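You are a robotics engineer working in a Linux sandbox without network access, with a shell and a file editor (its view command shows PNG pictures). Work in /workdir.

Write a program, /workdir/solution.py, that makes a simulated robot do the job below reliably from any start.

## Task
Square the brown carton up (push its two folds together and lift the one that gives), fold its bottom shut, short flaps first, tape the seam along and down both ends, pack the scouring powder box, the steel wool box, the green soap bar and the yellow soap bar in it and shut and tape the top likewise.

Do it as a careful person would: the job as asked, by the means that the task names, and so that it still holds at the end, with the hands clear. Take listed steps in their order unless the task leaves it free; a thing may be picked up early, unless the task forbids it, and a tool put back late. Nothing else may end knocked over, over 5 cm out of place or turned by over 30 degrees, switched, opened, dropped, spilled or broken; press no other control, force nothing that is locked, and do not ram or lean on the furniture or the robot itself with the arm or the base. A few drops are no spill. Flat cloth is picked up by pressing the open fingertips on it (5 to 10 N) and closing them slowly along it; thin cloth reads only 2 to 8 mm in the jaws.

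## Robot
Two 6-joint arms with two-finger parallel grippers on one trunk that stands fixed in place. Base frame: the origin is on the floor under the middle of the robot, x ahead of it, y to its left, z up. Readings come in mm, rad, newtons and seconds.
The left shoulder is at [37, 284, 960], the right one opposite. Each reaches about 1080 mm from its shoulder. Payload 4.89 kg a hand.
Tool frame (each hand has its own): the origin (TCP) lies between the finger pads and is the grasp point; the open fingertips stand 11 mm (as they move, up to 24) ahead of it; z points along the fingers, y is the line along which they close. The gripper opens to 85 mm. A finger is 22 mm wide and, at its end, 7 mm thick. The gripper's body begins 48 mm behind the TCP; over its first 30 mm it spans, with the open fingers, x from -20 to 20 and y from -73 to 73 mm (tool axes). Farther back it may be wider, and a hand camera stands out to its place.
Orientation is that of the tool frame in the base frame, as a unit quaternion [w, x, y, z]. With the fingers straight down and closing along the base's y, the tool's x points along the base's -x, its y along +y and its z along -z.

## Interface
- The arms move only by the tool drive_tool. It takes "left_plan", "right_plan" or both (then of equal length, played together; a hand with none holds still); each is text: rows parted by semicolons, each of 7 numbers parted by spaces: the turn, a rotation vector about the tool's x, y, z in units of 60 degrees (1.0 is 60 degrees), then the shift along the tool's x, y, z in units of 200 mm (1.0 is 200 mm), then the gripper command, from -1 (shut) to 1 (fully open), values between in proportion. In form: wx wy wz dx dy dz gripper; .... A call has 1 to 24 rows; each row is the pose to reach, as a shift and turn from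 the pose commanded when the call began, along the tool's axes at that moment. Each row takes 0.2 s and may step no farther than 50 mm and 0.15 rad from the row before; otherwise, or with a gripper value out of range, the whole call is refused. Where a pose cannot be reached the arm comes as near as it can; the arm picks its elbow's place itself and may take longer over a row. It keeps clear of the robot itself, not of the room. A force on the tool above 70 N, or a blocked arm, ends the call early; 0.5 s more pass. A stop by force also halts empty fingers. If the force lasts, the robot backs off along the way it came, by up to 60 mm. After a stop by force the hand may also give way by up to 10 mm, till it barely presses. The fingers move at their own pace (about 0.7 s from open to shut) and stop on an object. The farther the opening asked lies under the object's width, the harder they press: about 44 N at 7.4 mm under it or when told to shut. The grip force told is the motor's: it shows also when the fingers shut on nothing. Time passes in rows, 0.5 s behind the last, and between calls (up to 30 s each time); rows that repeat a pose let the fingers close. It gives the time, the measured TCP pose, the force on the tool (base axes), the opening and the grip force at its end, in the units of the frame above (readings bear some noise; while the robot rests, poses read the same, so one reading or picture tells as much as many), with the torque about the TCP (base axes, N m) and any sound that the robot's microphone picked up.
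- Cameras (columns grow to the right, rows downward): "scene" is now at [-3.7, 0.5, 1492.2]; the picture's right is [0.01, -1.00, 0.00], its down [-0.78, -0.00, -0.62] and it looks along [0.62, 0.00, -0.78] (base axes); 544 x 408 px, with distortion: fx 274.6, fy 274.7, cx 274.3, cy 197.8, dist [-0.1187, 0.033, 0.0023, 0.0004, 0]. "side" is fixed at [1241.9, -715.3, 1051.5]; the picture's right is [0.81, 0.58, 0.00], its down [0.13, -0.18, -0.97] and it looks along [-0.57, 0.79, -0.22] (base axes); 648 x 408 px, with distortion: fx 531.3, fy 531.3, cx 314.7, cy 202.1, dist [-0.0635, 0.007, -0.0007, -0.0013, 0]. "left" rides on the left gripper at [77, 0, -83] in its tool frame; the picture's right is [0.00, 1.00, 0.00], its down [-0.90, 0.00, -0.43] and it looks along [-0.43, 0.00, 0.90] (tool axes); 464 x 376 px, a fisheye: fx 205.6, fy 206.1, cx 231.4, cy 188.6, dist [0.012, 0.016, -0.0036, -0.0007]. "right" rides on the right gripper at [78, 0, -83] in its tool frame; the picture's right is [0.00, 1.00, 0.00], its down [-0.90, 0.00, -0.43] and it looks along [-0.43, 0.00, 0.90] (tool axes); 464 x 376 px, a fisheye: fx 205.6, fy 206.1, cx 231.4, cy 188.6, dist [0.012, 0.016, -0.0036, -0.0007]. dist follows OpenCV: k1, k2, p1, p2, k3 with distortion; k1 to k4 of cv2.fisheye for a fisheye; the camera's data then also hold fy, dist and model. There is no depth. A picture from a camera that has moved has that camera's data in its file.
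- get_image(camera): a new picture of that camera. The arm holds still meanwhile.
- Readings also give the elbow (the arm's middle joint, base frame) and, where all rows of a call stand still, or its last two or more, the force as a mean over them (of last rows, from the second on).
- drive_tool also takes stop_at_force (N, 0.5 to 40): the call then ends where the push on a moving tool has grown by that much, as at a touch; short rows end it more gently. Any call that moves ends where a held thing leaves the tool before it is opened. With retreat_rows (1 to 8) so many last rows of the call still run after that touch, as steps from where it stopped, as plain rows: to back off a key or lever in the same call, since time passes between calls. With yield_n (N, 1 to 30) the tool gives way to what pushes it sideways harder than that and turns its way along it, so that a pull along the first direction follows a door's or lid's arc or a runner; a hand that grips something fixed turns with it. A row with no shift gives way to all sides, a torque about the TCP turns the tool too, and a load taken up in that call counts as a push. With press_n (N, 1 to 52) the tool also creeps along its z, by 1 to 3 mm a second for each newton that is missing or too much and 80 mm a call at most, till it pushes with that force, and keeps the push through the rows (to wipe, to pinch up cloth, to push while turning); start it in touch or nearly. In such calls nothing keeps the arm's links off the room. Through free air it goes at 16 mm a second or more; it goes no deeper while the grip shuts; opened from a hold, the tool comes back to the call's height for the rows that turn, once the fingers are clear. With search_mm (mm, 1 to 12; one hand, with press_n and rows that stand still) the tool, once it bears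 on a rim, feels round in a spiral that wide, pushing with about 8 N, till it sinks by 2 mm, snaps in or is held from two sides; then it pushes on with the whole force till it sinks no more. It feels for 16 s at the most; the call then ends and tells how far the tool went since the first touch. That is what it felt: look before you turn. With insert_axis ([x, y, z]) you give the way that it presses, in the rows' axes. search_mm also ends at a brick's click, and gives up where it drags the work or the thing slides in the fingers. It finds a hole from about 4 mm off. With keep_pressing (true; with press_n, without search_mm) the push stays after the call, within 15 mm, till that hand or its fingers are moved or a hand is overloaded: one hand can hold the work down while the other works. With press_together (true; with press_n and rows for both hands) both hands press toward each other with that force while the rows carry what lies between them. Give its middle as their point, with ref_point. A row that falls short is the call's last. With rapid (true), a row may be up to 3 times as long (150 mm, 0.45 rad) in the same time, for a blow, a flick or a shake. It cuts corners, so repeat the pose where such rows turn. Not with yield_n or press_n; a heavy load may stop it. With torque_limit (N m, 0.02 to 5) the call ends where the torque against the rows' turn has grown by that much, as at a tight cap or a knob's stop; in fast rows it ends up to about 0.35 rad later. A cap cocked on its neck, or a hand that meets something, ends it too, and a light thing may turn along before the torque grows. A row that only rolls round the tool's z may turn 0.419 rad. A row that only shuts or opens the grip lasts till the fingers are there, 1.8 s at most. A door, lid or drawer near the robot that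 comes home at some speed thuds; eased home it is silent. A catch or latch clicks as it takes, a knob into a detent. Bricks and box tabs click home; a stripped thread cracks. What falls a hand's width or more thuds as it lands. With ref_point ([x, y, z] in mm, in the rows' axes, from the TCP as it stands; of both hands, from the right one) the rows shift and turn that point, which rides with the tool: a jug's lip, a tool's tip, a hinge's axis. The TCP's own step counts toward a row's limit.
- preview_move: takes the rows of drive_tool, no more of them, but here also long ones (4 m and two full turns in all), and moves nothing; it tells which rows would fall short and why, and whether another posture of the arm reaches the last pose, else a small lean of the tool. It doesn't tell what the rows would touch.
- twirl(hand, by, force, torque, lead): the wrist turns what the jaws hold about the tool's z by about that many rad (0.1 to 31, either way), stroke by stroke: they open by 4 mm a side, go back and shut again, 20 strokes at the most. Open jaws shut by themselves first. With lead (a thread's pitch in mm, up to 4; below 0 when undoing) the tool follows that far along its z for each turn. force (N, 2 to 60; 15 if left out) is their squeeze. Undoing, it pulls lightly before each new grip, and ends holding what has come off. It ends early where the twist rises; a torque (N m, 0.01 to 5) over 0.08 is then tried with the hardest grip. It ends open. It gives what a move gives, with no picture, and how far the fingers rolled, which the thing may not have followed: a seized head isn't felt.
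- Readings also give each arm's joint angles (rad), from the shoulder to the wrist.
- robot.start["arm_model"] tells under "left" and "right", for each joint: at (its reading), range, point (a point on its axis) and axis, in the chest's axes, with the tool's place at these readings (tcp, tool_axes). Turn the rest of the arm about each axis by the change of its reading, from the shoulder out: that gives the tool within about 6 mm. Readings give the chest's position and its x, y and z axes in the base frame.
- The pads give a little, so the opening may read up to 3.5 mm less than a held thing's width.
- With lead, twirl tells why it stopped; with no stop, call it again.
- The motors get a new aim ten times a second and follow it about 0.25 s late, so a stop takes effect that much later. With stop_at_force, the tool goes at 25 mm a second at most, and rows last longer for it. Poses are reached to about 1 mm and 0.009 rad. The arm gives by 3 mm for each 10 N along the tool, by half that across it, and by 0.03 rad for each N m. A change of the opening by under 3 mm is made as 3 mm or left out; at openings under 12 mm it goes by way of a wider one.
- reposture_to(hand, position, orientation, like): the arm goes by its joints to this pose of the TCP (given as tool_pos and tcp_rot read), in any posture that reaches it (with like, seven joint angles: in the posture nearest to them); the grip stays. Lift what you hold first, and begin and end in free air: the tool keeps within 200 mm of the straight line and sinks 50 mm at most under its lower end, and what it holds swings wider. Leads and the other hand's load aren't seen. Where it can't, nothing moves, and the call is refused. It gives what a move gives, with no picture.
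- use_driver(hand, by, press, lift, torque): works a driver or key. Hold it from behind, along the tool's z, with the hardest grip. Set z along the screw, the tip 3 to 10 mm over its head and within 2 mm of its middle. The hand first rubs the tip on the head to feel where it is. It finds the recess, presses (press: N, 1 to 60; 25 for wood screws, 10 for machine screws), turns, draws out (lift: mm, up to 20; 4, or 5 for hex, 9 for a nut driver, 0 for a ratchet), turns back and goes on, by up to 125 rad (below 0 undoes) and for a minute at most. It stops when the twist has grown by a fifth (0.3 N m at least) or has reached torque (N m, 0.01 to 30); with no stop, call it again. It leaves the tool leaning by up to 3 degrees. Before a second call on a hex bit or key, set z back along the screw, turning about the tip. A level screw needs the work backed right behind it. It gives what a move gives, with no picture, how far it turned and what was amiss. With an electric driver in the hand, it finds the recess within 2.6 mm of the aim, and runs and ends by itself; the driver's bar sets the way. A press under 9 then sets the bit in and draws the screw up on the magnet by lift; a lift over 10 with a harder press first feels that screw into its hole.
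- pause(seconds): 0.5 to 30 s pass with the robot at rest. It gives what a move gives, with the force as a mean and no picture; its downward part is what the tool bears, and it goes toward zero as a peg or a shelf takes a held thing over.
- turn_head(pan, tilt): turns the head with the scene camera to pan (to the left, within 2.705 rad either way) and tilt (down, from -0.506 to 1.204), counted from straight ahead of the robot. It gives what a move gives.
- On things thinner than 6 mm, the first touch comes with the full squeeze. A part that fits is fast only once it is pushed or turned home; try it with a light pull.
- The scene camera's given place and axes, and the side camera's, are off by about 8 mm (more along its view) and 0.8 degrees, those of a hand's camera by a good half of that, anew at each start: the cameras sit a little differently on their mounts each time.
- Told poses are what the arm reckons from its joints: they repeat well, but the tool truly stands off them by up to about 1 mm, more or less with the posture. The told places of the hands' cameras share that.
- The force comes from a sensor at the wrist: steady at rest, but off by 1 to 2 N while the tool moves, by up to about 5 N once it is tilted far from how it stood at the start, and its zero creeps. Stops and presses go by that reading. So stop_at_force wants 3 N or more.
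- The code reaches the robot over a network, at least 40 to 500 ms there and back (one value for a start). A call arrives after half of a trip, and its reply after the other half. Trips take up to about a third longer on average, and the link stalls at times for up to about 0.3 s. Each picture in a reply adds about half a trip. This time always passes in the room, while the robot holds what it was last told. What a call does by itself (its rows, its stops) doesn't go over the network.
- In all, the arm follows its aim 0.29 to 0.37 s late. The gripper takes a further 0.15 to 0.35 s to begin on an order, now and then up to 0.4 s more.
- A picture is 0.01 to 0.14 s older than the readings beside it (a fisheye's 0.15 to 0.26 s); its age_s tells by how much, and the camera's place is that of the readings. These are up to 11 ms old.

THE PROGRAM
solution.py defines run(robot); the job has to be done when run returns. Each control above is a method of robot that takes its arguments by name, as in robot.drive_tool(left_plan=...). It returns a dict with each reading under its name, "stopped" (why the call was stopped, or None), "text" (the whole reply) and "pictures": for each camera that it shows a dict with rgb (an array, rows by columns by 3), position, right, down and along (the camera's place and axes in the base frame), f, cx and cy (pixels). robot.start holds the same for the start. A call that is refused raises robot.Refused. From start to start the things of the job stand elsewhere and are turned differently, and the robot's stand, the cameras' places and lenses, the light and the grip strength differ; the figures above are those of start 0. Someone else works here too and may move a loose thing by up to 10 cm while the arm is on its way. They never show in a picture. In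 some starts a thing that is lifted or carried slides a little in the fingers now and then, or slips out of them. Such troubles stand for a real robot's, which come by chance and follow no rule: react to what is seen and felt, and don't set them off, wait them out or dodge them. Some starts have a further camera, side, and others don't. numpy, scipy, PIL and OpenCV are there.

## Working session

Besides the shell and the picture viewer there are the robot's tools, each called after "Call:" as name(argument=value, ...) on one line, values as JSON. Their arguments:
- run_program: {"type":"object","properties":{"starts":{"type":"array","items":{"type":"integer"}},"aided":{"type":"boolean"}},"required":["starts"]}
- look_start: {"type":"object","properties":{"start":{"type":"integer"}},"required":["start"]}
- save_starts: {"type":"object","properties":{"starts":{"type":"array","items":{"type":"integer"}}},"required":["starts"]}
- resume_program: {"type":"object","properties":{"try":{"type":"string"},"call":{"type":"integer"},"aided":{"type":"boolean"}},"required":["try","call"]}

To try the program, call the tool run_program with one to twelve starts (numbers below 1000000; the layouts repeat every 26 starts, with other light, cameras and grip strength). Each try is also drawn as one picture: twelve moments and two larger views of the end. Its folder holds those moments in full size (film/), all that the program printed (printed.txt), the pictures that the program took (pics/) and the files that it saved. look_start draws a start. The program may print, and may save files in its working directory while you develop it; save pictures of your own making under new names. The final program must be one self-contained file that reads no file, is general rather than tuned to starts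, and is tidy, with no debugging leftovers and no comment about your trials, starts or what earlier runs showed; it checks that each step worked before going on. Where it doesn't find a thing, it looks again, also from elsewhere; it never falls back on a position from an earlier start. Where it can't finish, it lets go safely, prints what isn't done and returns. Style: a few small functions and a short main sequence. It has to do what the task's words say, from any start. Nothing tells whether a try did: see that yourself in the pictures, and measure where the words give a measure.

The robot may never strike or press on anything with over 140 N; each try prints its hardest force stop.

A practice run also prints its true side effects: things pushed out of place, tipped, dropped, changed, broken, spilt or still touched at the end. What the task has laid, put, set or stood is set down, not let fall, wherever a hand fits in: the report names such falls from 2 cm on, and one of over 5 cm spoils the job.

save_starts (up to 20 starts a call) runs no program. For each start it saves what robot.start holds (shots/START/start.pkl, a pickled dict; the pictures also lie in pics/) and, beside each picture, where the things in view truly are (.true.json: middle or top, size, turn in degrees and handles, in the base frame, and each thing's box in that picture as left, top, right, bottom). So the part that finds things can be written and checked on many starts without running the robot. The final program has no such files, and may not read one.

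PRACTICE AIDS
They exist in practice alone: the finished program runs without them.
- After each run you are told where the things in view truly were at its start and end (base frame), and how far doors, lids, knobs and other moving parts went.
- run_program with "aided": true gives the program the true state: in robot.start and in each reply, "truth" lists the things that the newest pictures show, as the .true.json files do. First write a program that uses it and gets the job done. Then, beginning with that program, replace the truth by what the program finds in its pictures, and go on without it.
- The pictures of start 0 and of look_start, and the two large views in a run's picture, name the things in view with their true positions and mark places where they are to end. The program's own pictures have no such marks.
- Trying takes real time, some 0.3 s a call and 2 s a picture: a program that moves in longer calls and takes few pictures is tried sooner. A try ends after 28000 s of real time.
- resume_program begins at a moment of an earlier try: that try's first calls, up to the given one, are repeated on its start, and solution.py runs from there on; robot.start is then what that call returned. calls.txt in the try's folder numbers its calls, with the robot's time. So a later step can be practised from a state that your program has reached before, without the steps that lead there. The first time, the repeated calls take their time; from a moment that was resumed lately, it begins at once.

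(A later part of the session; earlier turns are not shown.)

```bash
cd /workdir && wc -l src/*.py && cat src/a_geo.py src/b_vis.py src/c_things.py
```

```text
   94 src/a_geo.py
  182 src/b_vis.py
  143 src/c_things.py
  143 src/d_arm.py
  151 src/e_bot.py
  111 src/f_poses.py
  163 src/g_plan.py
  113 src/h_look.py
  123 src/i_square.py
  144 src/j_seal.py
   67 src/k_pack.py
   50 src/z_main.py
 1484 total
"""Erects a flat carton, tapes its bottom, packs four goods in it and tapes its top.

Lengths are in mm and angles in degrees, except for joint angles. Poses are 4 x 4 matrices.
"""
import collections
import contextlib
import functools
import itertools

import cv2
import numpy as np
from numpy.linalg import inv, norm
from scipy.ndimage import gaussian_filter1d
from scipy.spatial.transform import Rotation

# ---------------------------------------------------------------- geometry

X, Y, Z = np.eye(3)


def sind(angle):
    return np.sin(np.radians(angle))


def cosd(angle):
    return np.cos(np.radians(angle))


def unit(v):
    return np.asarray(v, float) / (norm(v, axis=-1, keepdims=True) + 1e-12)


def shift(*offset):
    T = np.eye(4)
    T[:3, 3] = np.ravel(offset)
    return T


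def turn(axis, angle, about=(0, 0, 0)):
    T = np.eye(4)
    T[:3, :3] = cv2.Rodrigues(unit(axis) * np.radians(angle))[0]
    T[:3, 3] = about - T[:3, :3] @ about
    return T


def pose(place, z, x):
    """The frame at a place with the given z axis and an x axis as near to x as can be."""
    z, y = unit(z), unit(np.cross(z, x))
    T = shift(place)
    T[:3, :3] = np.transpose([np.cross(y, z), y, z])
    return T


def level(x, y, z, yaw):
    return shift(x, y, z) @ turn(Z, yaw)


def yaw_of(T):
    return np.degrees(np.arctan2(T[..., 1, 0], T[..., 0, 0]))


def at(T, points):
    return np.asarray(points, float) @ T[:3, :3].T + T[:3, 3]


def rotvec(T):
    return Rotation.from_matrix(T[:3, :3]).as_rotvec()


def gap(A, B):
    """Distance and angle between two poses."""
    return norm(A[:3, 3] - B[:3, 3]), np.degrees(norm(rotvec(inv(A) @ B)))


def between(A, B, share):
    T = shift(A[:3, 3] + share * (B[:3, 3] - A[:3, 3]))
    T[:3, :3] = A[:3, :3] @ cv2.Rodrigues(share * rotvec(inv(A) @ B))[0]
    return T


def plate(corner, one, other):
    return np.asarray(corner, float) + np.array([[0, 0], [1, 0], [1, 1], [0, 1]]) @ np.array([one, other])


def disc(x, y, z, radius):
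    return np.array([(x + radius * cosd(a), y + radius * sind(a), z) for a in range(0, 360, 20)])


def block(low, high):
    """The top and the four sides of a box."""
    a, b, c = np.diag(np.subtract(high, low))
    return [plate(high, -a, -b), plate(low, a, c), plate(low, b, c), plate(high, -a, -c), plate(high, -b, -c)]


# ---------------------------------------------------------------- pictures


def ramp(value, low, high):
    return np.clip((value - low) / (high - low), 0, 1)


class Picture:
    """A camera picture that can be read at points of the room."""

    def __init__(self, data, correction=(0, 0, 0)):
        self.data = data
        self.axes = np.array([data['right'], data['down'], data['along']])
        self.eye = data['position'] + correction @ self.axes
        self.rgb = cv2.GaussianBlur(np.asarray(data['rgb'], np.float32), (0, 0), 0.6) / 255

    def project(self, points):
        ray = (points - self.eye) @ self.axes.T
        k, across = self.data['dist'], norm(ray[..., :2], axis=-1) + 1e-9
        off = np.arctan2(across, ray[..., 2])
        if self.data['model'] == 'fisheye':
            scale = off * np.polyval([*k[::-1], 1], off ** 2) / across
            x, y = ray[..., 0] * scale, ray[..., 1] * scale
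            seen = off < 1.09
        else:
            a, b = (ray[..., i] / np.maximum(ray[..., 2], 1) for i in (0, 1))
            r2 = a * a + b * b
            scale = np.polyval([k[4], k[1], k[0], 1], r2)
            x = a * scale + 2 * k[2] * a * b + k[3] * (r2 + 2 * a * a)
            y = b * scale + 2 * k[3] * a * b + k[2] * (r2 + 2 * b * b)
            seen = off < 1.05
        pixel = np.stack([self.data['cx'] + self.data['f'] * x, self.data['cy'] + self.data['fy'] * y], -1)
        return np.where(seen[..., None], pixel, -9).astype(np.float32)

    def colours(self, points):
        """Colours at a two-dimensional array of points; NaN outside the picture."""
        return cv2.remap(self.rgb, self.project(points), None, cv2.INTER_LINEAR, borderValue=(np.nan,) * 3)


def hsv(colours):
    return np.moveaxis(cv2.cvtColor(np.nan_to_num(colours), cv2.COLOR_RGB2HSV), -1, 0)


def tint(hue, width, saturation):
    """A measure from 0 to 1 of how well colours have a hue and at least a saturation."""
    def likeness(colours):
        h, s, v = hsv(colours)
        return (ramp(abs((h - hue + 180) % 360 - 180), 1.4 * width, 0.6 * width)
                * ramp(s, saturation - 0.08, saturation + 0.08) * ramp(v, 0.06, 0.14))
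    return likeness


RED, AMBER, BLUE, BROWN = tint(0, 11, 0.5), tint(33, 12, 0.56), tint(216, 16, 0.36), tint(32, 20, 0.22)


def dark(colours):
    return ramp(hsv(colours)[2], 0.55, 0.3)


def robot_grey(colours):
    _, s, v = hsv(colours)
    return ramp(v, 0.3, 0.2) * ramp(s * v, 0.09, 0.05)


def card(colours):
    """Brown that is lighter and fuller than most of the brown in view, which is the table's."""
    _, s, v = hsv(colours)
    brown = BROWN(colours)
    common = brown >= min(0.5, brown.max())
    return brown * ramp(s / (np.median(s[common]) + 0.01) + v / (np.median(v[common]) + 0.01), 1.9, 2.4)


def white(colours):
    _, s, v = hsv(colours)
    return ramp(s, 0.3, 0.18) * ramp(v, 0.4, 0.6)


CELL = 4
GROUND = np.stack(np.meshgrid(np.arange(100, 1900, CELL), np.arange(-1100, 1000, CELL), 0, indexing='ij'), -1)[:, :, 0]


def spot(pictures, height, patches, yaws, near=(800, 0), within=800):
    """Finds a level pattern of patches (likeness, outline, weight); gives its score and x, y, yaw."""
    reach = int(max(norm(outline[:, :2], axis=1).max() for _, outline, _ in patches) / CELL) + 2
    i, j = np.nonzero(norm(GROUND[..., :2] - near[:2], axis=-1) < within + reach * CELL)
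    ground = GROUND[i.min():i.max(), j.min():j.max()]
    allowed = norm(ground[..., :2] - near[:2], axis=-1) < within
    views = [picture.colours(ground + height * Z) for picture in pictures]
    weights = [1 - robot_grey(view) for view in views]
    maps = {like: np.float32(sum(like(v) * w for v, w in zip(views, weights)) / np.maximum(sum(weights), 0.5))
            for like, _, _ in patches}
    best = (-np.inf, None)
    for yaw in yaws:
        kernels = {like: 0 for like in maps}
        for like, outline, weight in patches:
            corners = np.int32((at(turn(Z, yaw), outline)[:, 1::-1] / CELL + reach) * 16)
            mask = cv2.fillPoly(np.zeros((2 * reach + 1,) * 2, np.float32), [corners], 1, shift=4)
            kernels[like] += mask * weight / mask.sum()
        score = sum(cv2.filter2D(maps[like], -1, kernels[like], borderType=cv2.BORDER_CONSTANT) for like in maps)
        score *= allowed
        if score.max() > best[0]:
            best = (score.max(), np.array([*ground.reshape(-1, 3)[score.argmax(), :2], yaw], float))
    return best


def edge_points(faces, counts):
    """Points along the faces' edges, the edges' directions and the middles of their faces."""
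    starts, ends = np.vstack(faces), np.vstack([np.roll(face, -1, 0) for face in faces])
    middles = np.vstack([face * 0 + face.mean(0) for face in faces])
    edge = np.repeat(np.arange(len(starts)), counts)
    share = np.concatenate([(np.arange(n) + 0.5) / n for n in counts])[:, None]
    return starts[edge] + share * (ends - starts)[edge], (ends - starts)[edge], middles[edge]


def hidden(points, eye, faces):
    """Which points lie behind one of the faces."""
    result = np.zeros(len(points), bool)
    for face in faces:
        normal = unit(np.cross(face[1] - face[0], face[2] - face[1]))
        behind = (points - face[0]) @ normal * np.sign((eye - face[0]) @ normal) < -1
        sides = (points - eye) @ unit(np.cross(face - eye, np.roll(face, -1, 0) - eye)).T
        result |= behind & ((sides > 0.3).all(1) | (sides < -0.3).all(1))
    return result


OFFSETS = np.arange(-90, 91) * 0.0025


def edge_profiles(picture, points, normals, like, contrast):
    """For each edge point, how much each offset along its outward normal looks like that edge."""
    reach = norm(points - picture.eye, axis=1)[:, None, None] * OFFSETS[:, None]
    colours = picture.colours(points[:, None] + normals[:, None] * reach)
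    inner, outer = np.roll(colours, 3, 1), np.roll(colours, -3, 1)
    change = np.log((inner + 0.05) / (outer + 0.05))
    light = change.mean(-1, keepdims=True)
    step = np.tanh(3 * abs(light[..., 0]) + 6 * norm(change - light, axis=-1))
    profiles = np.nan_to_num(like(inner) * (contrast * step + (1 - contrast) * (1 - like(outer))))
    profiles[:, :4] = profiles[:, -4:] = 0
    return profiles


def fit(pictures, shape, guess, spread, like, contrast=0.0, pitch=8):
    """Adjusts the numbers of shape(*numbers), a list of faces, till its edges lie on the pictures' edges.

    Gives the mean edge score and the numbers.
    """
    numbers, spread = np.array(guess, float), np.array(spread, float)
    draws = np.random.default_rng(0).standard_normal((8, 600, len(numbers)))
    counts = np.concatenate([np.ceil(norm(f - np.roll(f, -1, 0), axis=1) / pitch) for f in shape(*numbers)])
    counts = np.maximum(counts, 1).astype(int)
    for scale in (1, 0.4, 0.12):
        faces = shape(*numbers)
        points, ways, middles = edge_points(faces, counts)
        slopes = np.stack([edge_points(shape(*numbers + 0.01 * d), counts)[0] - points for d in np.diag(spread)], -1)
        profiles, gains = [], []
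        for picture in pictures:
            ray = points - picture.eye
            normals = unit(np.cross(ray, ways))
            normals *= np.sign(np.sum(normals * (points - middles), 1, keepdims=True))
            seen = ~hidden(points + 2.5 * unit(middles - points), picture.eye, faces)
            seen &= np.isfinite(picture.colours(points[None])[0, :, 0])
            if seen.any():
                profiles.append(edge_profiles(picture, points[seen], normals[seen], like, contrast))
                gains.append(np.einsum('mi,mik->mk', normals / norm(ray, axis=1, keepdims=True), slopes)[seen])
        if not profiles:
            return 0.0, numbers
        profiles, gains = np.vstack(profiles), np.vstack(gains) * 100 / 0.0025
        mean, root = np.zeros(len(numbers)), scale * np.eye(len(numbers))
        for draw in draws:
            tries = mean + draw @ root.T
            blurred = gaussian_filter1d(profiles, 0.7 + 0.2 * np.median(norm(gains @ root, axis=1)), axis=1)
            index = np.clip(np.rint(tries @ gains.T).astype(int) + 90, 0, 180)
            score = blurred[np.arange(len(gains)), index].mean(1)
            score -= 0.002 * np.sum(((numbers - guess) / spread + tries) ** 2, 1)
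            best = tries[np.argsort(-score)[:40]]
            mean = best.mean(0)
            root = np.linalg.cholesky(np.atleast_2d(np.cov(best.T)) + 0.08 * root @ root.T)
        numbers += mean * spread
    index = np.clip(np.rint(gains @ mean).astype(int) + 90, 2, 178)
    return np.max([profiles[np.arange(len(gains)), index + d] for d in (-2, 0, 2)], 0).mean(), numbers


# ---------------------------------------------------------------- what the things look like

PADS = [face for side in (43.2, -43.2) for face in (
    np.array([(x, side, z) for x, z in ((11, -25.3), (11, 6.7), (8, 11), (-8, 11), (-11, 6.7), (-11, -25.3))]),
    plate((11, side, -25.3), (0, 0.16 * side, 0), (0, 0, 32)))]

GOODS = {'scouring powder box': ((22, 9, 0.44), (100, 55, 38)),
         'steel wool box': ((268, 22, 0.26), (80, 55, 36)),
         'green soap bar': ((135, 25, 0.26), (85, 52, 30)),
         'yellow soap bar': ((54, 10, 0.34), (85, 52, 30))}
TABLE, TRAY, FLAT = (1200, 800, 0), (210, 260, 13), (370, 253, 8)
LEAFLET = plate((-210, 0, 0), (420, 0, 0), (0, 124, 265))
TRAY_FLOOR = 4

# The tape gun lies on its side plate; x points to its head, z is up.
HUB, ROLLER = np.array([36, 7, 55.0]), np.array([141.5, -50.5, 29])
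HANDLE = block((-152, -29, 14), (-27, -9, 44))
GUN = HANDLE + [disc(*HUB, 37)]

# The erected carton's frame lies amid its walls; x runs along its seams, z toward its top.
OUTSIDE = np.array([114, 79, 52.5])
TUBE, OPEN_BOX, SHUT_BOX = ((-OUTSIDE - bottom * Z, OUTSIDE + top * Z) for bottom, top in ((74, 74), (0, 74), (0, 0)))
LYING, UPSIDE_DOWN = turn(X, -90), turn(X, 180)

COVERS = {'robot': [((-200, -560, 650), (170, 560, 800)), ((-10, -490, 800), (130, 490, 1020)),
                    ((-110, -45, 800), (10, 45, 1420)), ((-150, -100, 1450), (60, 100, 1650))],
          'table': [((-600, -400, -60), (600, 400, 0))],
          'clutter, wall and shelf': [((-600, 130, 0), (600, 400, 65)), ((-1500, 400, -700), (1500, 600, 1500)),
                                      ((-600, 60, 715), (900, 420, 1500))],
          'leaflet': [((-210, 0, 0), (210, 100, 297))],
          'tray': [((-105, -130, 0), (105, 130, 15))],
          'flat carton': [((0, -127, 0), (370, 127, 12)), ((370, -65, 0), (410, 65, 12))],
          'gun': [((-20, -62, 0), (154, 62, 58)), ((-153, -30, 0), (-20, -8, 46))],
          **{name: [((-a / 2, -b / 2, 0), (a / 2, b / 2, c))] for name, (_, (a, b, c)) in GOODS.items()}}


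def rectangle(length, width, z=0):
    return plate((-length / 2, -width / 2, z), (length, 0, 0), (0, width, 0))


def box(size):
    return block((-size[0] / 2, -size[1] / 2, 0), (size[0] / 2, size[1] / 2, size[2]))


def patch(like, length, width, margin):
    """The pattern of a rectangle that has a look which its surroundings lack."""
    share = length * width / ((length + 2 * margin) * (width + 2 * margin))
    return [(like, rectangle(length, width), 1 / (1 - share)),
            (like, rectangle(length + 2 * margin, width + 2 * margin), -1 / (1 - share))]


def best_fit(pictures, shape, guess, spread, like, **options):
    """The best of several fits from guesses round the given one."""
    guesses = guess + np.random.default_rng(1).standard_normal((5, len(guess))) * spread * 0.8
    return max((fit(pictures, shape, g, spread, like, **options) for g in [guess, *guesses]), key=lambda f: f[0])


def camera_correction(picture, tool):
    """How far a hand camera truly sits from its told place, in its own axes, judged by the open finger pads."""
    score, offset = best_fit([picture], lambda *offset: [at(tool @ shift(offset), face) for face in PADS],
                             np.zeros(3), (4, 4, 5), dark, contrast=1, pitch=2)
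    return score, picture.axes @ tool[:3, :3] @ -offset


def settle(pictures, faces, height, guess, spread, like, **options):
    """Fits the faces of a rigid thing that stands at a height; gives the edge score and its frame."""
    score, (x, y, yaw) = best_fit(pictures, lambda x, y, yaw: [at(level(x, y, height, yaw), f) for f in faces],
                                  guess, spread, like, **options)
    return score, level(x, y, height, yaw)


def find_table(pictures, table):
    _, guess = spot(pictures, table, patch(BROWN, *TABLE[:2], 60), range(0, 180, 3), (950, 0), 700)
    return settle(pictures, [rectangle(*TABLE)], table, guess, (20, 20, 2), BROWN, contrast=0.5, pitch=25)


def find_leaflet(pictures, table):
    foot = [(white, plate((-205, 0, 0), (410, 0, 0), (0, 20, 0)), 1),
            (BROWN, plate((-250, -30, 0), (500, 0, 0), (0, 22, 0)), 1)]
    _, guess = spot(pictures, table[2, 3] + 5, foot, range(0, 360, 4), table[:3, 3], 280)
    return settle(pictures, [LEAFLET], table[2, 3], guess, (25, 25, 4), white, contrast=0.7, pitch=15)


def find_tray(pictures, height, near, within):
    _, guess = spot(pictures, height + 8, patch(BLUE, *TRAY[:2], 25), range(0, 180, 6), near, within)
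    return settle(pictures, [rectangle(*TRAY)], height, guess, (12, 12, 5), BLUE)


def find_flat_carton(pictures, height, near, within):
    """The flat carton's frame has its origin on fold A, the one nearer to the slots, and x toward fold C."""
    _, guess = spot(pictures, height + 8, patch(card, *FLAT[:2], 25), range(0, 180, 5), near, within)
    score, middle = settle(pictures, [rectangle(*FLAT)], height, guess, (14, 14, 5), BROWN, contrast=1)

    def slots(frame):
        across = [[(150 + d, y, 9) for d in range(-14, 15)] for y in (*range(-115, -55, 4), *range(58, 118, 4))]
        light = np.vstack([picture.colours(at(frame, across)).mean(-1) for picture in pictures])
        return np.nansum(np.minimum(1 - light.min(1) / np.minimum(light[:, 0], light[:, -1]), 0.4))

    return score, max((middle @ turn(Z, a) @ shift(-FLAT[0] / 2, 0, 0) for a in (0, 180)), key=slots)


def find_gun(pictures, height, near, within):
    pattern = [(RED, disc(*HUB, 32), 0.5), (AMBER, disc(*HUB, 54), 0.5), (AMBER, disc(*HUB, 37), -0.25),
               (RED, plate((-150, -36, 0), (120, 0, 0), (0, 34, 0)), 0.5)]
    _, guess = spot(pictures, height + 50, pattern, range(0, 360, 8), near, within)
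    return settle(pictures, GUN, height, guess, (10, 10, 8), RED, pitch=4)


def find_good(name, pictures, height, near, within):
    (hue, width, saturation), size = GOODS[name]

    def wrapper(colours):
        return np.maximum(tint(hue, width, 0.6 * saturation)(colours), white(colours))

    pattern = [(tint(hue, width, saturation), rectangle(*size), 2), *patch(wrapper, *size[:2], 12)]
    _, guess = spot(pictures, height + TRAY_FLOOR + size[2], pattern, range(0, 180, 10), near, within)
    return settle(pictures, box(size), height + TRAY_FLOOR, guess, (8, 8, 8), wrapper, contrast=0.7, pitch=4)


def carton_faces(frame, extent, corner=90):
    """The walls with their open flaps, and the ends that are shut; corner is the angle at fold A."""
    along, across = 228 * X, 158 * np.array([cosd(corner), -sind(corner), 0])
    low, high = (plate(end[2] * Z - (along + across) / 2, along, across) for end in extent)
    walls = [np.array([low[i - 1], low[i], high[i], high[i - 1]]) for i in range(4)]
    return [at(frame, face) for face in walls + [end for end in (low, high) if abs(end[0, 2]) == OUTSIDE[2]]]


def rested(frame, extent, height, corner=90):
    """The frame of the carton, raised or lowered till its lowest point is at a height."""
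    return shift(0, 0, height - np.min(carton_faces(frame, extent, corner), (0, 1))[2]) @ frame


def find_carton(pictures, height, guess, extent, corner, doubt):
    """Fits the carton on the side that the guess rests on; doubt is how far place and corner may be off."""
    def frame(x, y, yaw, corner):
        return rested(shift(x, y, 0) @ turn(Z, yaw, guess[:3, 3]) @ guess, extent, height, corner)

    score, numbers = best_fit(pictures, lambda *numbers: carton_faces(frame(*numbers), extent, numbers[3]),
                              np.array([0, 0, 0, corner]), (doubt[0], doubt[0], doubt[0] / 3, doubt[1]),
                              BROWN, contrast=1)
    return score, frame(*numbers), numbers[3]
```

```bash
cd /workdir && cat src/d_arm.py src/e_bot.py
```

```text
# ---------------------------------------------------------------- the arms' shape and reach

L, R = 'left', 'right'
OTHER = {L: R, R: L}
MIRROR = {L: np.array([1, -1, 1]), R: np.ones(3)}
SHOULDER = np.array([60, -420, 960])
UPPER_ARM, FOREARM, WRIST_ASIDE, WRIST_ON, HAND = 425, 392, 134, 100, 242
JOINT_RANGE = np.array([[-1.2, -1.0, 0.0, -1.1, 0.15, -3.05], [1.6, 1.9, 2.8, 4.7, 2.9, 3.05]])
HAND_CAMERA = np.array([77, 0, -83])
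PARKED = {L: pose((440, 330, 1090), (0.45, -0.3, -0.85), -X), R: pose((470, -420, 1090), (0.45, 0.3, -0.85), -X)}


def ahead(opening):
    """How far the fingertips stand ahead of the TCP."""
    return np.interp(opening, [0, 20, 40, 60, 85], [24, 23.5, 21.3, 18, 11])


def dot(a, b):
    return np.sum(a * b, -1)


def arm_plane(swing):
    zero = 0 * swing
    return np.stack([np.cos(swing), np.sin(swing), zero], -1), np.stack([-np.sin(swing), np.cos(swing), zero], -1)


def joints_for(side, T):
    """Joint angles for tool poses, and the slack in reach and joint range (below 0: not reachable)."""
    x, z, place = (T[..., :3, i] * MIRROR[side] for i in (0, 2, 3))
    wrist = place - HAND * z - SHOULDER
    radius = np.maximum(norm(wrist[..., :2], axis=-1), WRIST_ASIDE)
    swing = np.arctan2(wrist[..., 1], wrist[..., 0]) - np.arcsin(WRIST_ASIDE / radius)
    out, aside = arm_plane(swing)
    link = unit(np.cross(z, aside))
    end = wrist - WRIST_ON * link - WRIST_ASIDE * aside
    bend = np.arccos(np.clip((dot(end, end) - UPPER_ARM ** 2 - FOREARM ** 2) / (2 * UPPER_ARM * FOREARM), -1, 1))
    lift = np.arctan2(dot(end, out), end[..., 2]) - np.angle(UPPER_ARM + FOREARM * np.exp(1j * bend))
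    nod = (lift + bend + np.arctan2(link[..., 2], dot(link, out)) + 1.33) % (2 * np.pi) - 1.33
    roll = np.arctan2(dot(np.cross(x, link), z), -dot(link, x))
    joints = np.stack([swing, lift, bend, nod, np.arccos(np.clip(dot(z, aside), -1, 1)), roll], -1)
    in_range = np.minimum(joints - JOINT_RANGE[0], JOINT_RANGE[1] - joints).min(-1)
    return joints, np.min([UPPER_ARM + FOREARM - 1 - norm(end, axis=-1), 200 * in_range, radius - 200], 0)


def links(side, joints):
    """Tool poses for joint angles, and the centres of the spheres that cover the arm."""
    swing, lift, bend, nod, tilt, roll = np.moveaxis(joints[..., None], -2, 0)
    out, aside = arm_plane(swing[..., 0])
    upper, fore, link = (np.sin(a) * out + np.cos(a) * Z for a in (lift, lift + bend, lift + bend - nod + np.pi / 2))
    elbow = SHOULDER + UPPER_ARM * upper
    end = elbow + FOREARM * fore
    z = np.cross(aside, link) * np.sin(tilt) + aside * np.cos(tilt)
    x = -link * np.cos(roll) - np.cross(z, link) * np.sin(roll)
    x, z, place = (v * MIRROR[side] for v in (x, z, end + WRIST_ASIDE * aside + WRIST_ON * link + HAND * z))
    T = np.zeros(x.shape[:-1] + (4, 4)) + np.eye(4)
    T[..., :3, :] = np.stack([x, np.cross(z, x), z, place], -1)
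    centres = ([elbow + 145 * aside - d * upper for d in (0, 90, 180)] + [end - d * fore for d in range(65, 400, 65)]
               + [end + d * aside for d in (-10, 55)] + [end + WRIST_ASIDE * aside + d * link for d in (-15, 45)])
    return T, np.stack(centres, -2) * MIRROR[side]


ARM_RADII = [75, 60, 55, 45, 45, 45, 45, 55, 62, 50, 45, 50, 45]


def hand_spheres(opening):
    """Rows of x, y, z and radius in the tool frame: first the fingers, then the body, the wrist and the camera."""
    half, tip = opening / 2, ahead(opening)
    finger = [(6, half + 4, tip - 5, 5), (-6, half + 4, tip - 5, 5), (0, half + 6, tip - 24, 10),
              (0, half + 14, tip - 48, 15), (0, 48 + half / 5, -60, 18), (0, 20, -66, 22)]
    return np.array([(x, y * s, z, r) for x, y, z, r in finger for s in (1, -1)]
                    + [(0, 0, z, 43) for z in (-110, -155, -200)]
                    + [(0, 0, -255, 50), (85, 0, -92, 27), (55, 0, -118, 18), (-48, 0, -107, 25)])


def body(side, joints, opening, load=()):
    """Centres and radii of the spheres that cover an arm, its hand and what that holds."""
    T, arm = links(side, joints)
    hand = np.vstack([hand_spheres(opening), *load])
    centres = hand[:, :3] @ np.swapaxes(T[..., :3, :3], -1, -2) + T[..., None, :3, 3]
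    return np.concatenate([centres, arm], -2), np.r_[hand[:, 3], ARM_RADII]


def clearance(spheres, solids):
    """The least distance from spheres to solids, each given as frame, low corner, high corner."""
    least = np.inf
    for frame, low, high in solids:
        local = at(inv(frame), spheres[0])
        beyond = np.maximum(np.subtract(low, local), local - high)
        least = np.minimum(least, norm(np.maximum(beyond, 0), axis=-1) + np.minimum(beyond.max(-1), 0) - spheres[1])
    return least.min(-1)


def separation(one, other):
    squares = dot(one[0], one[0])[..., None] + dot(other[0], other[0])[..., None, :]
    distances = np.sqrt(abs(squares - 2 * one[0] @ np.swapaxes(other[0], -1, -2)))
    return (distances - one[1][:, None] - other[1]).min((-1, -2))


def search(merit, mean, spread, rounds=6, count=150):
    """Looks for the numbers with the highest merit by ever narrower sampling; gives merit and numbers."""
    random = np.random.default_rng(0)
    best, root = np.array([mean], float), np.diag(spread)
    for _ in range(rounds):
        tries = np.vstack([best, best[:3].mean(0) + random.standard_normal((count, len(spread))) @ root.T])
        merits = merit(tries)
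        best = tries[np.argsort(-merits)[:count // 10]]
        root = np.linalg.cholesky(0.8 * np.atleast_2d(np.cov(best.T)) + 0.2 * root @ root.T)
    return merits.max(), best[0]


def polyline(corners, steps):
    shares = np.linspace(0, 1, steps + 1)[1:, None]
    points = corners[..., :-1, None, :] + shares * np.diff(corners, axis=-2)[..., None, :]
    return points.reshape(corners.shape[:-2] + (-1, corners.shape[-1]))


def route(start, goal, room):
    """Joint angles that lead from start to goal such that room(joints), the clearance, stays ample; or None."""
    ends = room(np.array([start, goal]))
    lever = np.array([700, 700, 500, 300, 300, 120])

    def corners(detours):
        via = detours[:, :12].reshape(-1, 2, 6) + detours[:, None, 12:18]
        via += [start, goal] + np.clip(detours[:, 18:, None], 0, 1) * [goal - start, start - goal]
        return np.concatenate([via[:, :1] * 0 + start, via, via[:, :1] * 0 + goal], 1)

    def lack(path):
        wanted = [min(e, 35) + norm((path - q) * lever, axis=-1) / 6 for e, q in zip(ends, (start, goal))]
        return np.maximum(np.minimum(np.minimum(*wanted), 35) - room(path), 0).max(-1)

    def merit(detours):
        way = corners(detours)
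        return -norm(np.diff(way, axis=1) * lever, axis=-1).sum(1) - 40 * lack(polyline(way, 12))

    straight = np.r_[np.zeros(18), 0.3, 0.3]
    for wide, rounds in ((0, 0), (0.12, 8), (0.3, 14), (0.5, 20)):
        detour = search(merit, straight, [wide / 2] * 12 + [wide] * 6 + [0.3] * 2, rounds)[1] if wide else straight
        path = polyline(corners(detour[None])[0], 40)
        if lack(path) < 5 or wide and room(path).min() > min(12, ends.min() - 3):
            return path
    return None


# ---------------------------------------------------------------- driving the robot


class Trouble(Exception):
    """A step did not work."""


Load = collections.namedtuple('Load', 'name frame grasp spheres')


def tool_pose(reply, side):
    T = shift(reply[side + '_tool_pos'])
    T[:3, :3] = Rotation.from_quat(np.roll(reply[side + '_tcp_rot'], -1)).as_matrix()
    return T


class Bot:
    """The robot, with the poses last commanded and what is known of the things round it."""

    def __init__(self, robot):
        self.robot, self.reply = robot, robot.start
        self.aim = {side: self.tool(side) for side in (L, R)}
        self.opening = {side: min(85, self.width(side)) for side in (L, R)}
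        self.loads = {}
        self.corrections = dict.fromkeys((L, R, 'scene'), (0, 0, 0))
        self.idle, self.holding_down = {L, R}, set()
        self.solids = {}
        self.note('robot', np.eye(4))
        self.sounds, self.gun_home = '', None
        self.table = 740  # the usual height of a table, till it is felt

    def tool(self, side):
        return tool_pose(self.reply, side)

    def width(self, side):
        return self.reply[side + '_gripper_width']

    def force(self, side):
        return np.array(self.reply[side + '_wrist_force'])

    def look(self, camera):
        return Picture(self.robot.get_image(camera=camera)['pictures'][camera], self.corrections[camera])

    def drive(self, rows, **options):
        """One call of drive_tool; rows holds a list of poses for each hand that moves."""
        def text(side, T):
            step = inv(self.aim[side]) @ T
            numbers = (*rotvec(step) / np.radians(60), *step[:3, 3] / 200, self.opening[side] / 42.5 - 1)
            return ' '.join(f'{n:.5f}' for n in numbers)

        plans = {side + '_plan': '; '.join(text(side, T) for T in poses) for side, poses in rows.items()}
        self.reply = self.robot.drive_tool(**plans, **options)
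        self.sounds += self.reply.get('heard', '')
        stopped = self.reply['stopped'] or next((key for key in self.reply if 'out of reach' in key), '')
        for side in (L, R):
            self.aim[side] = self.tool(side) if stopped else rows.get(side, [self.aim[side]])[-1]
        return stopped

    def move(self, paths, openings=(), pace=45, hold=0, **options):
        """Takes hands together through their poses, at pace mm a row. Tells whether a touch ended it."""
        self.opening.update(openings)
        self.idle -= set(paths)
        paths = {side: [self.aim[side], *np.reshape(path, (-1, 4, 4))] for side, path in paths.items()}
        rows = {side: [] for side in paths}
        for legs in zip(*(zip(path, path[1:]) for path in paths.values())):
            count = 1 + int(np.max([np.divide(gap(*leg), (pace, min(8.2, pace / 3))) for leg in legs]))
            for side, leg in zip(paths, legs):
                rows[side] += [between(*leg, (i + 1) / count) for i in range(count)]
        rows = {side: poses + poses[-1:] * hold for side, poses in rows.items()}
        while any(rows.values()):
            stopped, done = self.drive({side: poses[:24] for side, poses in rows.items()}, **options), 24
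            self.check_loads(stopped)
            if 'as much as was asked' in stopped:
                return True
            if 'held thing left' in stopped:
                done = int(stopped.split()[3]) - 1
            elif stopped:
                raise Trouble(stopped)
            rows = {side: poses[done:] for side, poses in rows.items()}
        return False

    def check_loads(self, stopped):
        for side, load in list(self.loads.items()):
            empty = self.width(side) < 10 or self.reply[side + '_gripper_force'] < 3
            if empty or 'held thing left' in stopped and side + ' hand' in stopped:
                del self.loads[side]
                self.note(load.name, shift((self.aim[side] - load.frame @ load.grasp)[:3, 3] * (1, 1, 0)) @ load.frame)
                raise Trouble(f'the {load.name} slipped out of the hand')

    def grip(self, side, opening):
        self.move({side: self.aim[side]}, {side: opening}, hold=2)
        return self.width(side)

    def back_off(self, *sides, by=60):
        self.move({side: self.aim[side] @ shift(0, 0, -by) for side in sides})
        self.idle |= set(sides)

    def rise(self, side, by=60):
        self.move({side: shift(by * Z) @ self.aim[side]})

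    def note(self, name, frame, boxes=None):
        """Keeps where a thing is, and the boxes that cover it."""
        self.solids[name] = [(frame, low, high) for low, high in boxes or COVERS[name]]
        return frame

    def frame(self, name):
        return self.solids[name][0][0]

    def free_hands(self):
        return [side for side in (L, R) if side not in self.holding_down and side not in self.loads]

    def obstacles(self, *without):
        return [solid for name, parts in self.solids.items() if name not in without for solid in parts]

    def joints(self, side):
        return joints_for(side, self.aim[side])[0]

    def spheres(self, side, joints=None):
        load = self.loads[side].spheres if side in self.loads else ()
        return body(side, self.joints(side) if joints is None else joints, self.opening[side], load)

    def room(self, side, joints):
        """The clearance of an arm at these joint angles from all things and from the other arm."""
        spheres = self.spheres(side, joints)
        return np.minimum(clearance(spheres, self.obstacles()), separation(spheres, self.spheres(OTHER[side])))

    def travel(self, side, goal, opening=None):
        """Takes a hand through free air to a pose. An idle arm that is in its way is parked first."""
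        other = OTHER[side]
        if opening is not None:
            self.opening[side] = opening
        end, slack = joints_for(side, goal)
        if other in self.idle and separation(self.spheres(side, np.linspace(self.joints(side), end, 9)),
                                             self.spheres(other)).min() < 30:
            self.idle -= {side}
            self.park(other)
        path = route(self.joints(side), end, lambda joints: self.room(side, joints)) if slack > -1 else None
        if path is None:
            raise Trouble(f'there is no free way for the {side} arm')
        poses, kept = links(side, path)[0], [self.aim[side]]
        for T, after in zip(poses, poses[1:]):
            if max(np.divide(gap(kept[-1], after), (45, 8.2))) >= 1:
                kept.append(T)
        self.move({side: kept[1:] + [goal]})

    def park(self, *sides):
        for side in sides:
            if max(gap(self.aim[side], PARKED[side])) > 5:
                self.travel(side, PARKED[side])
```

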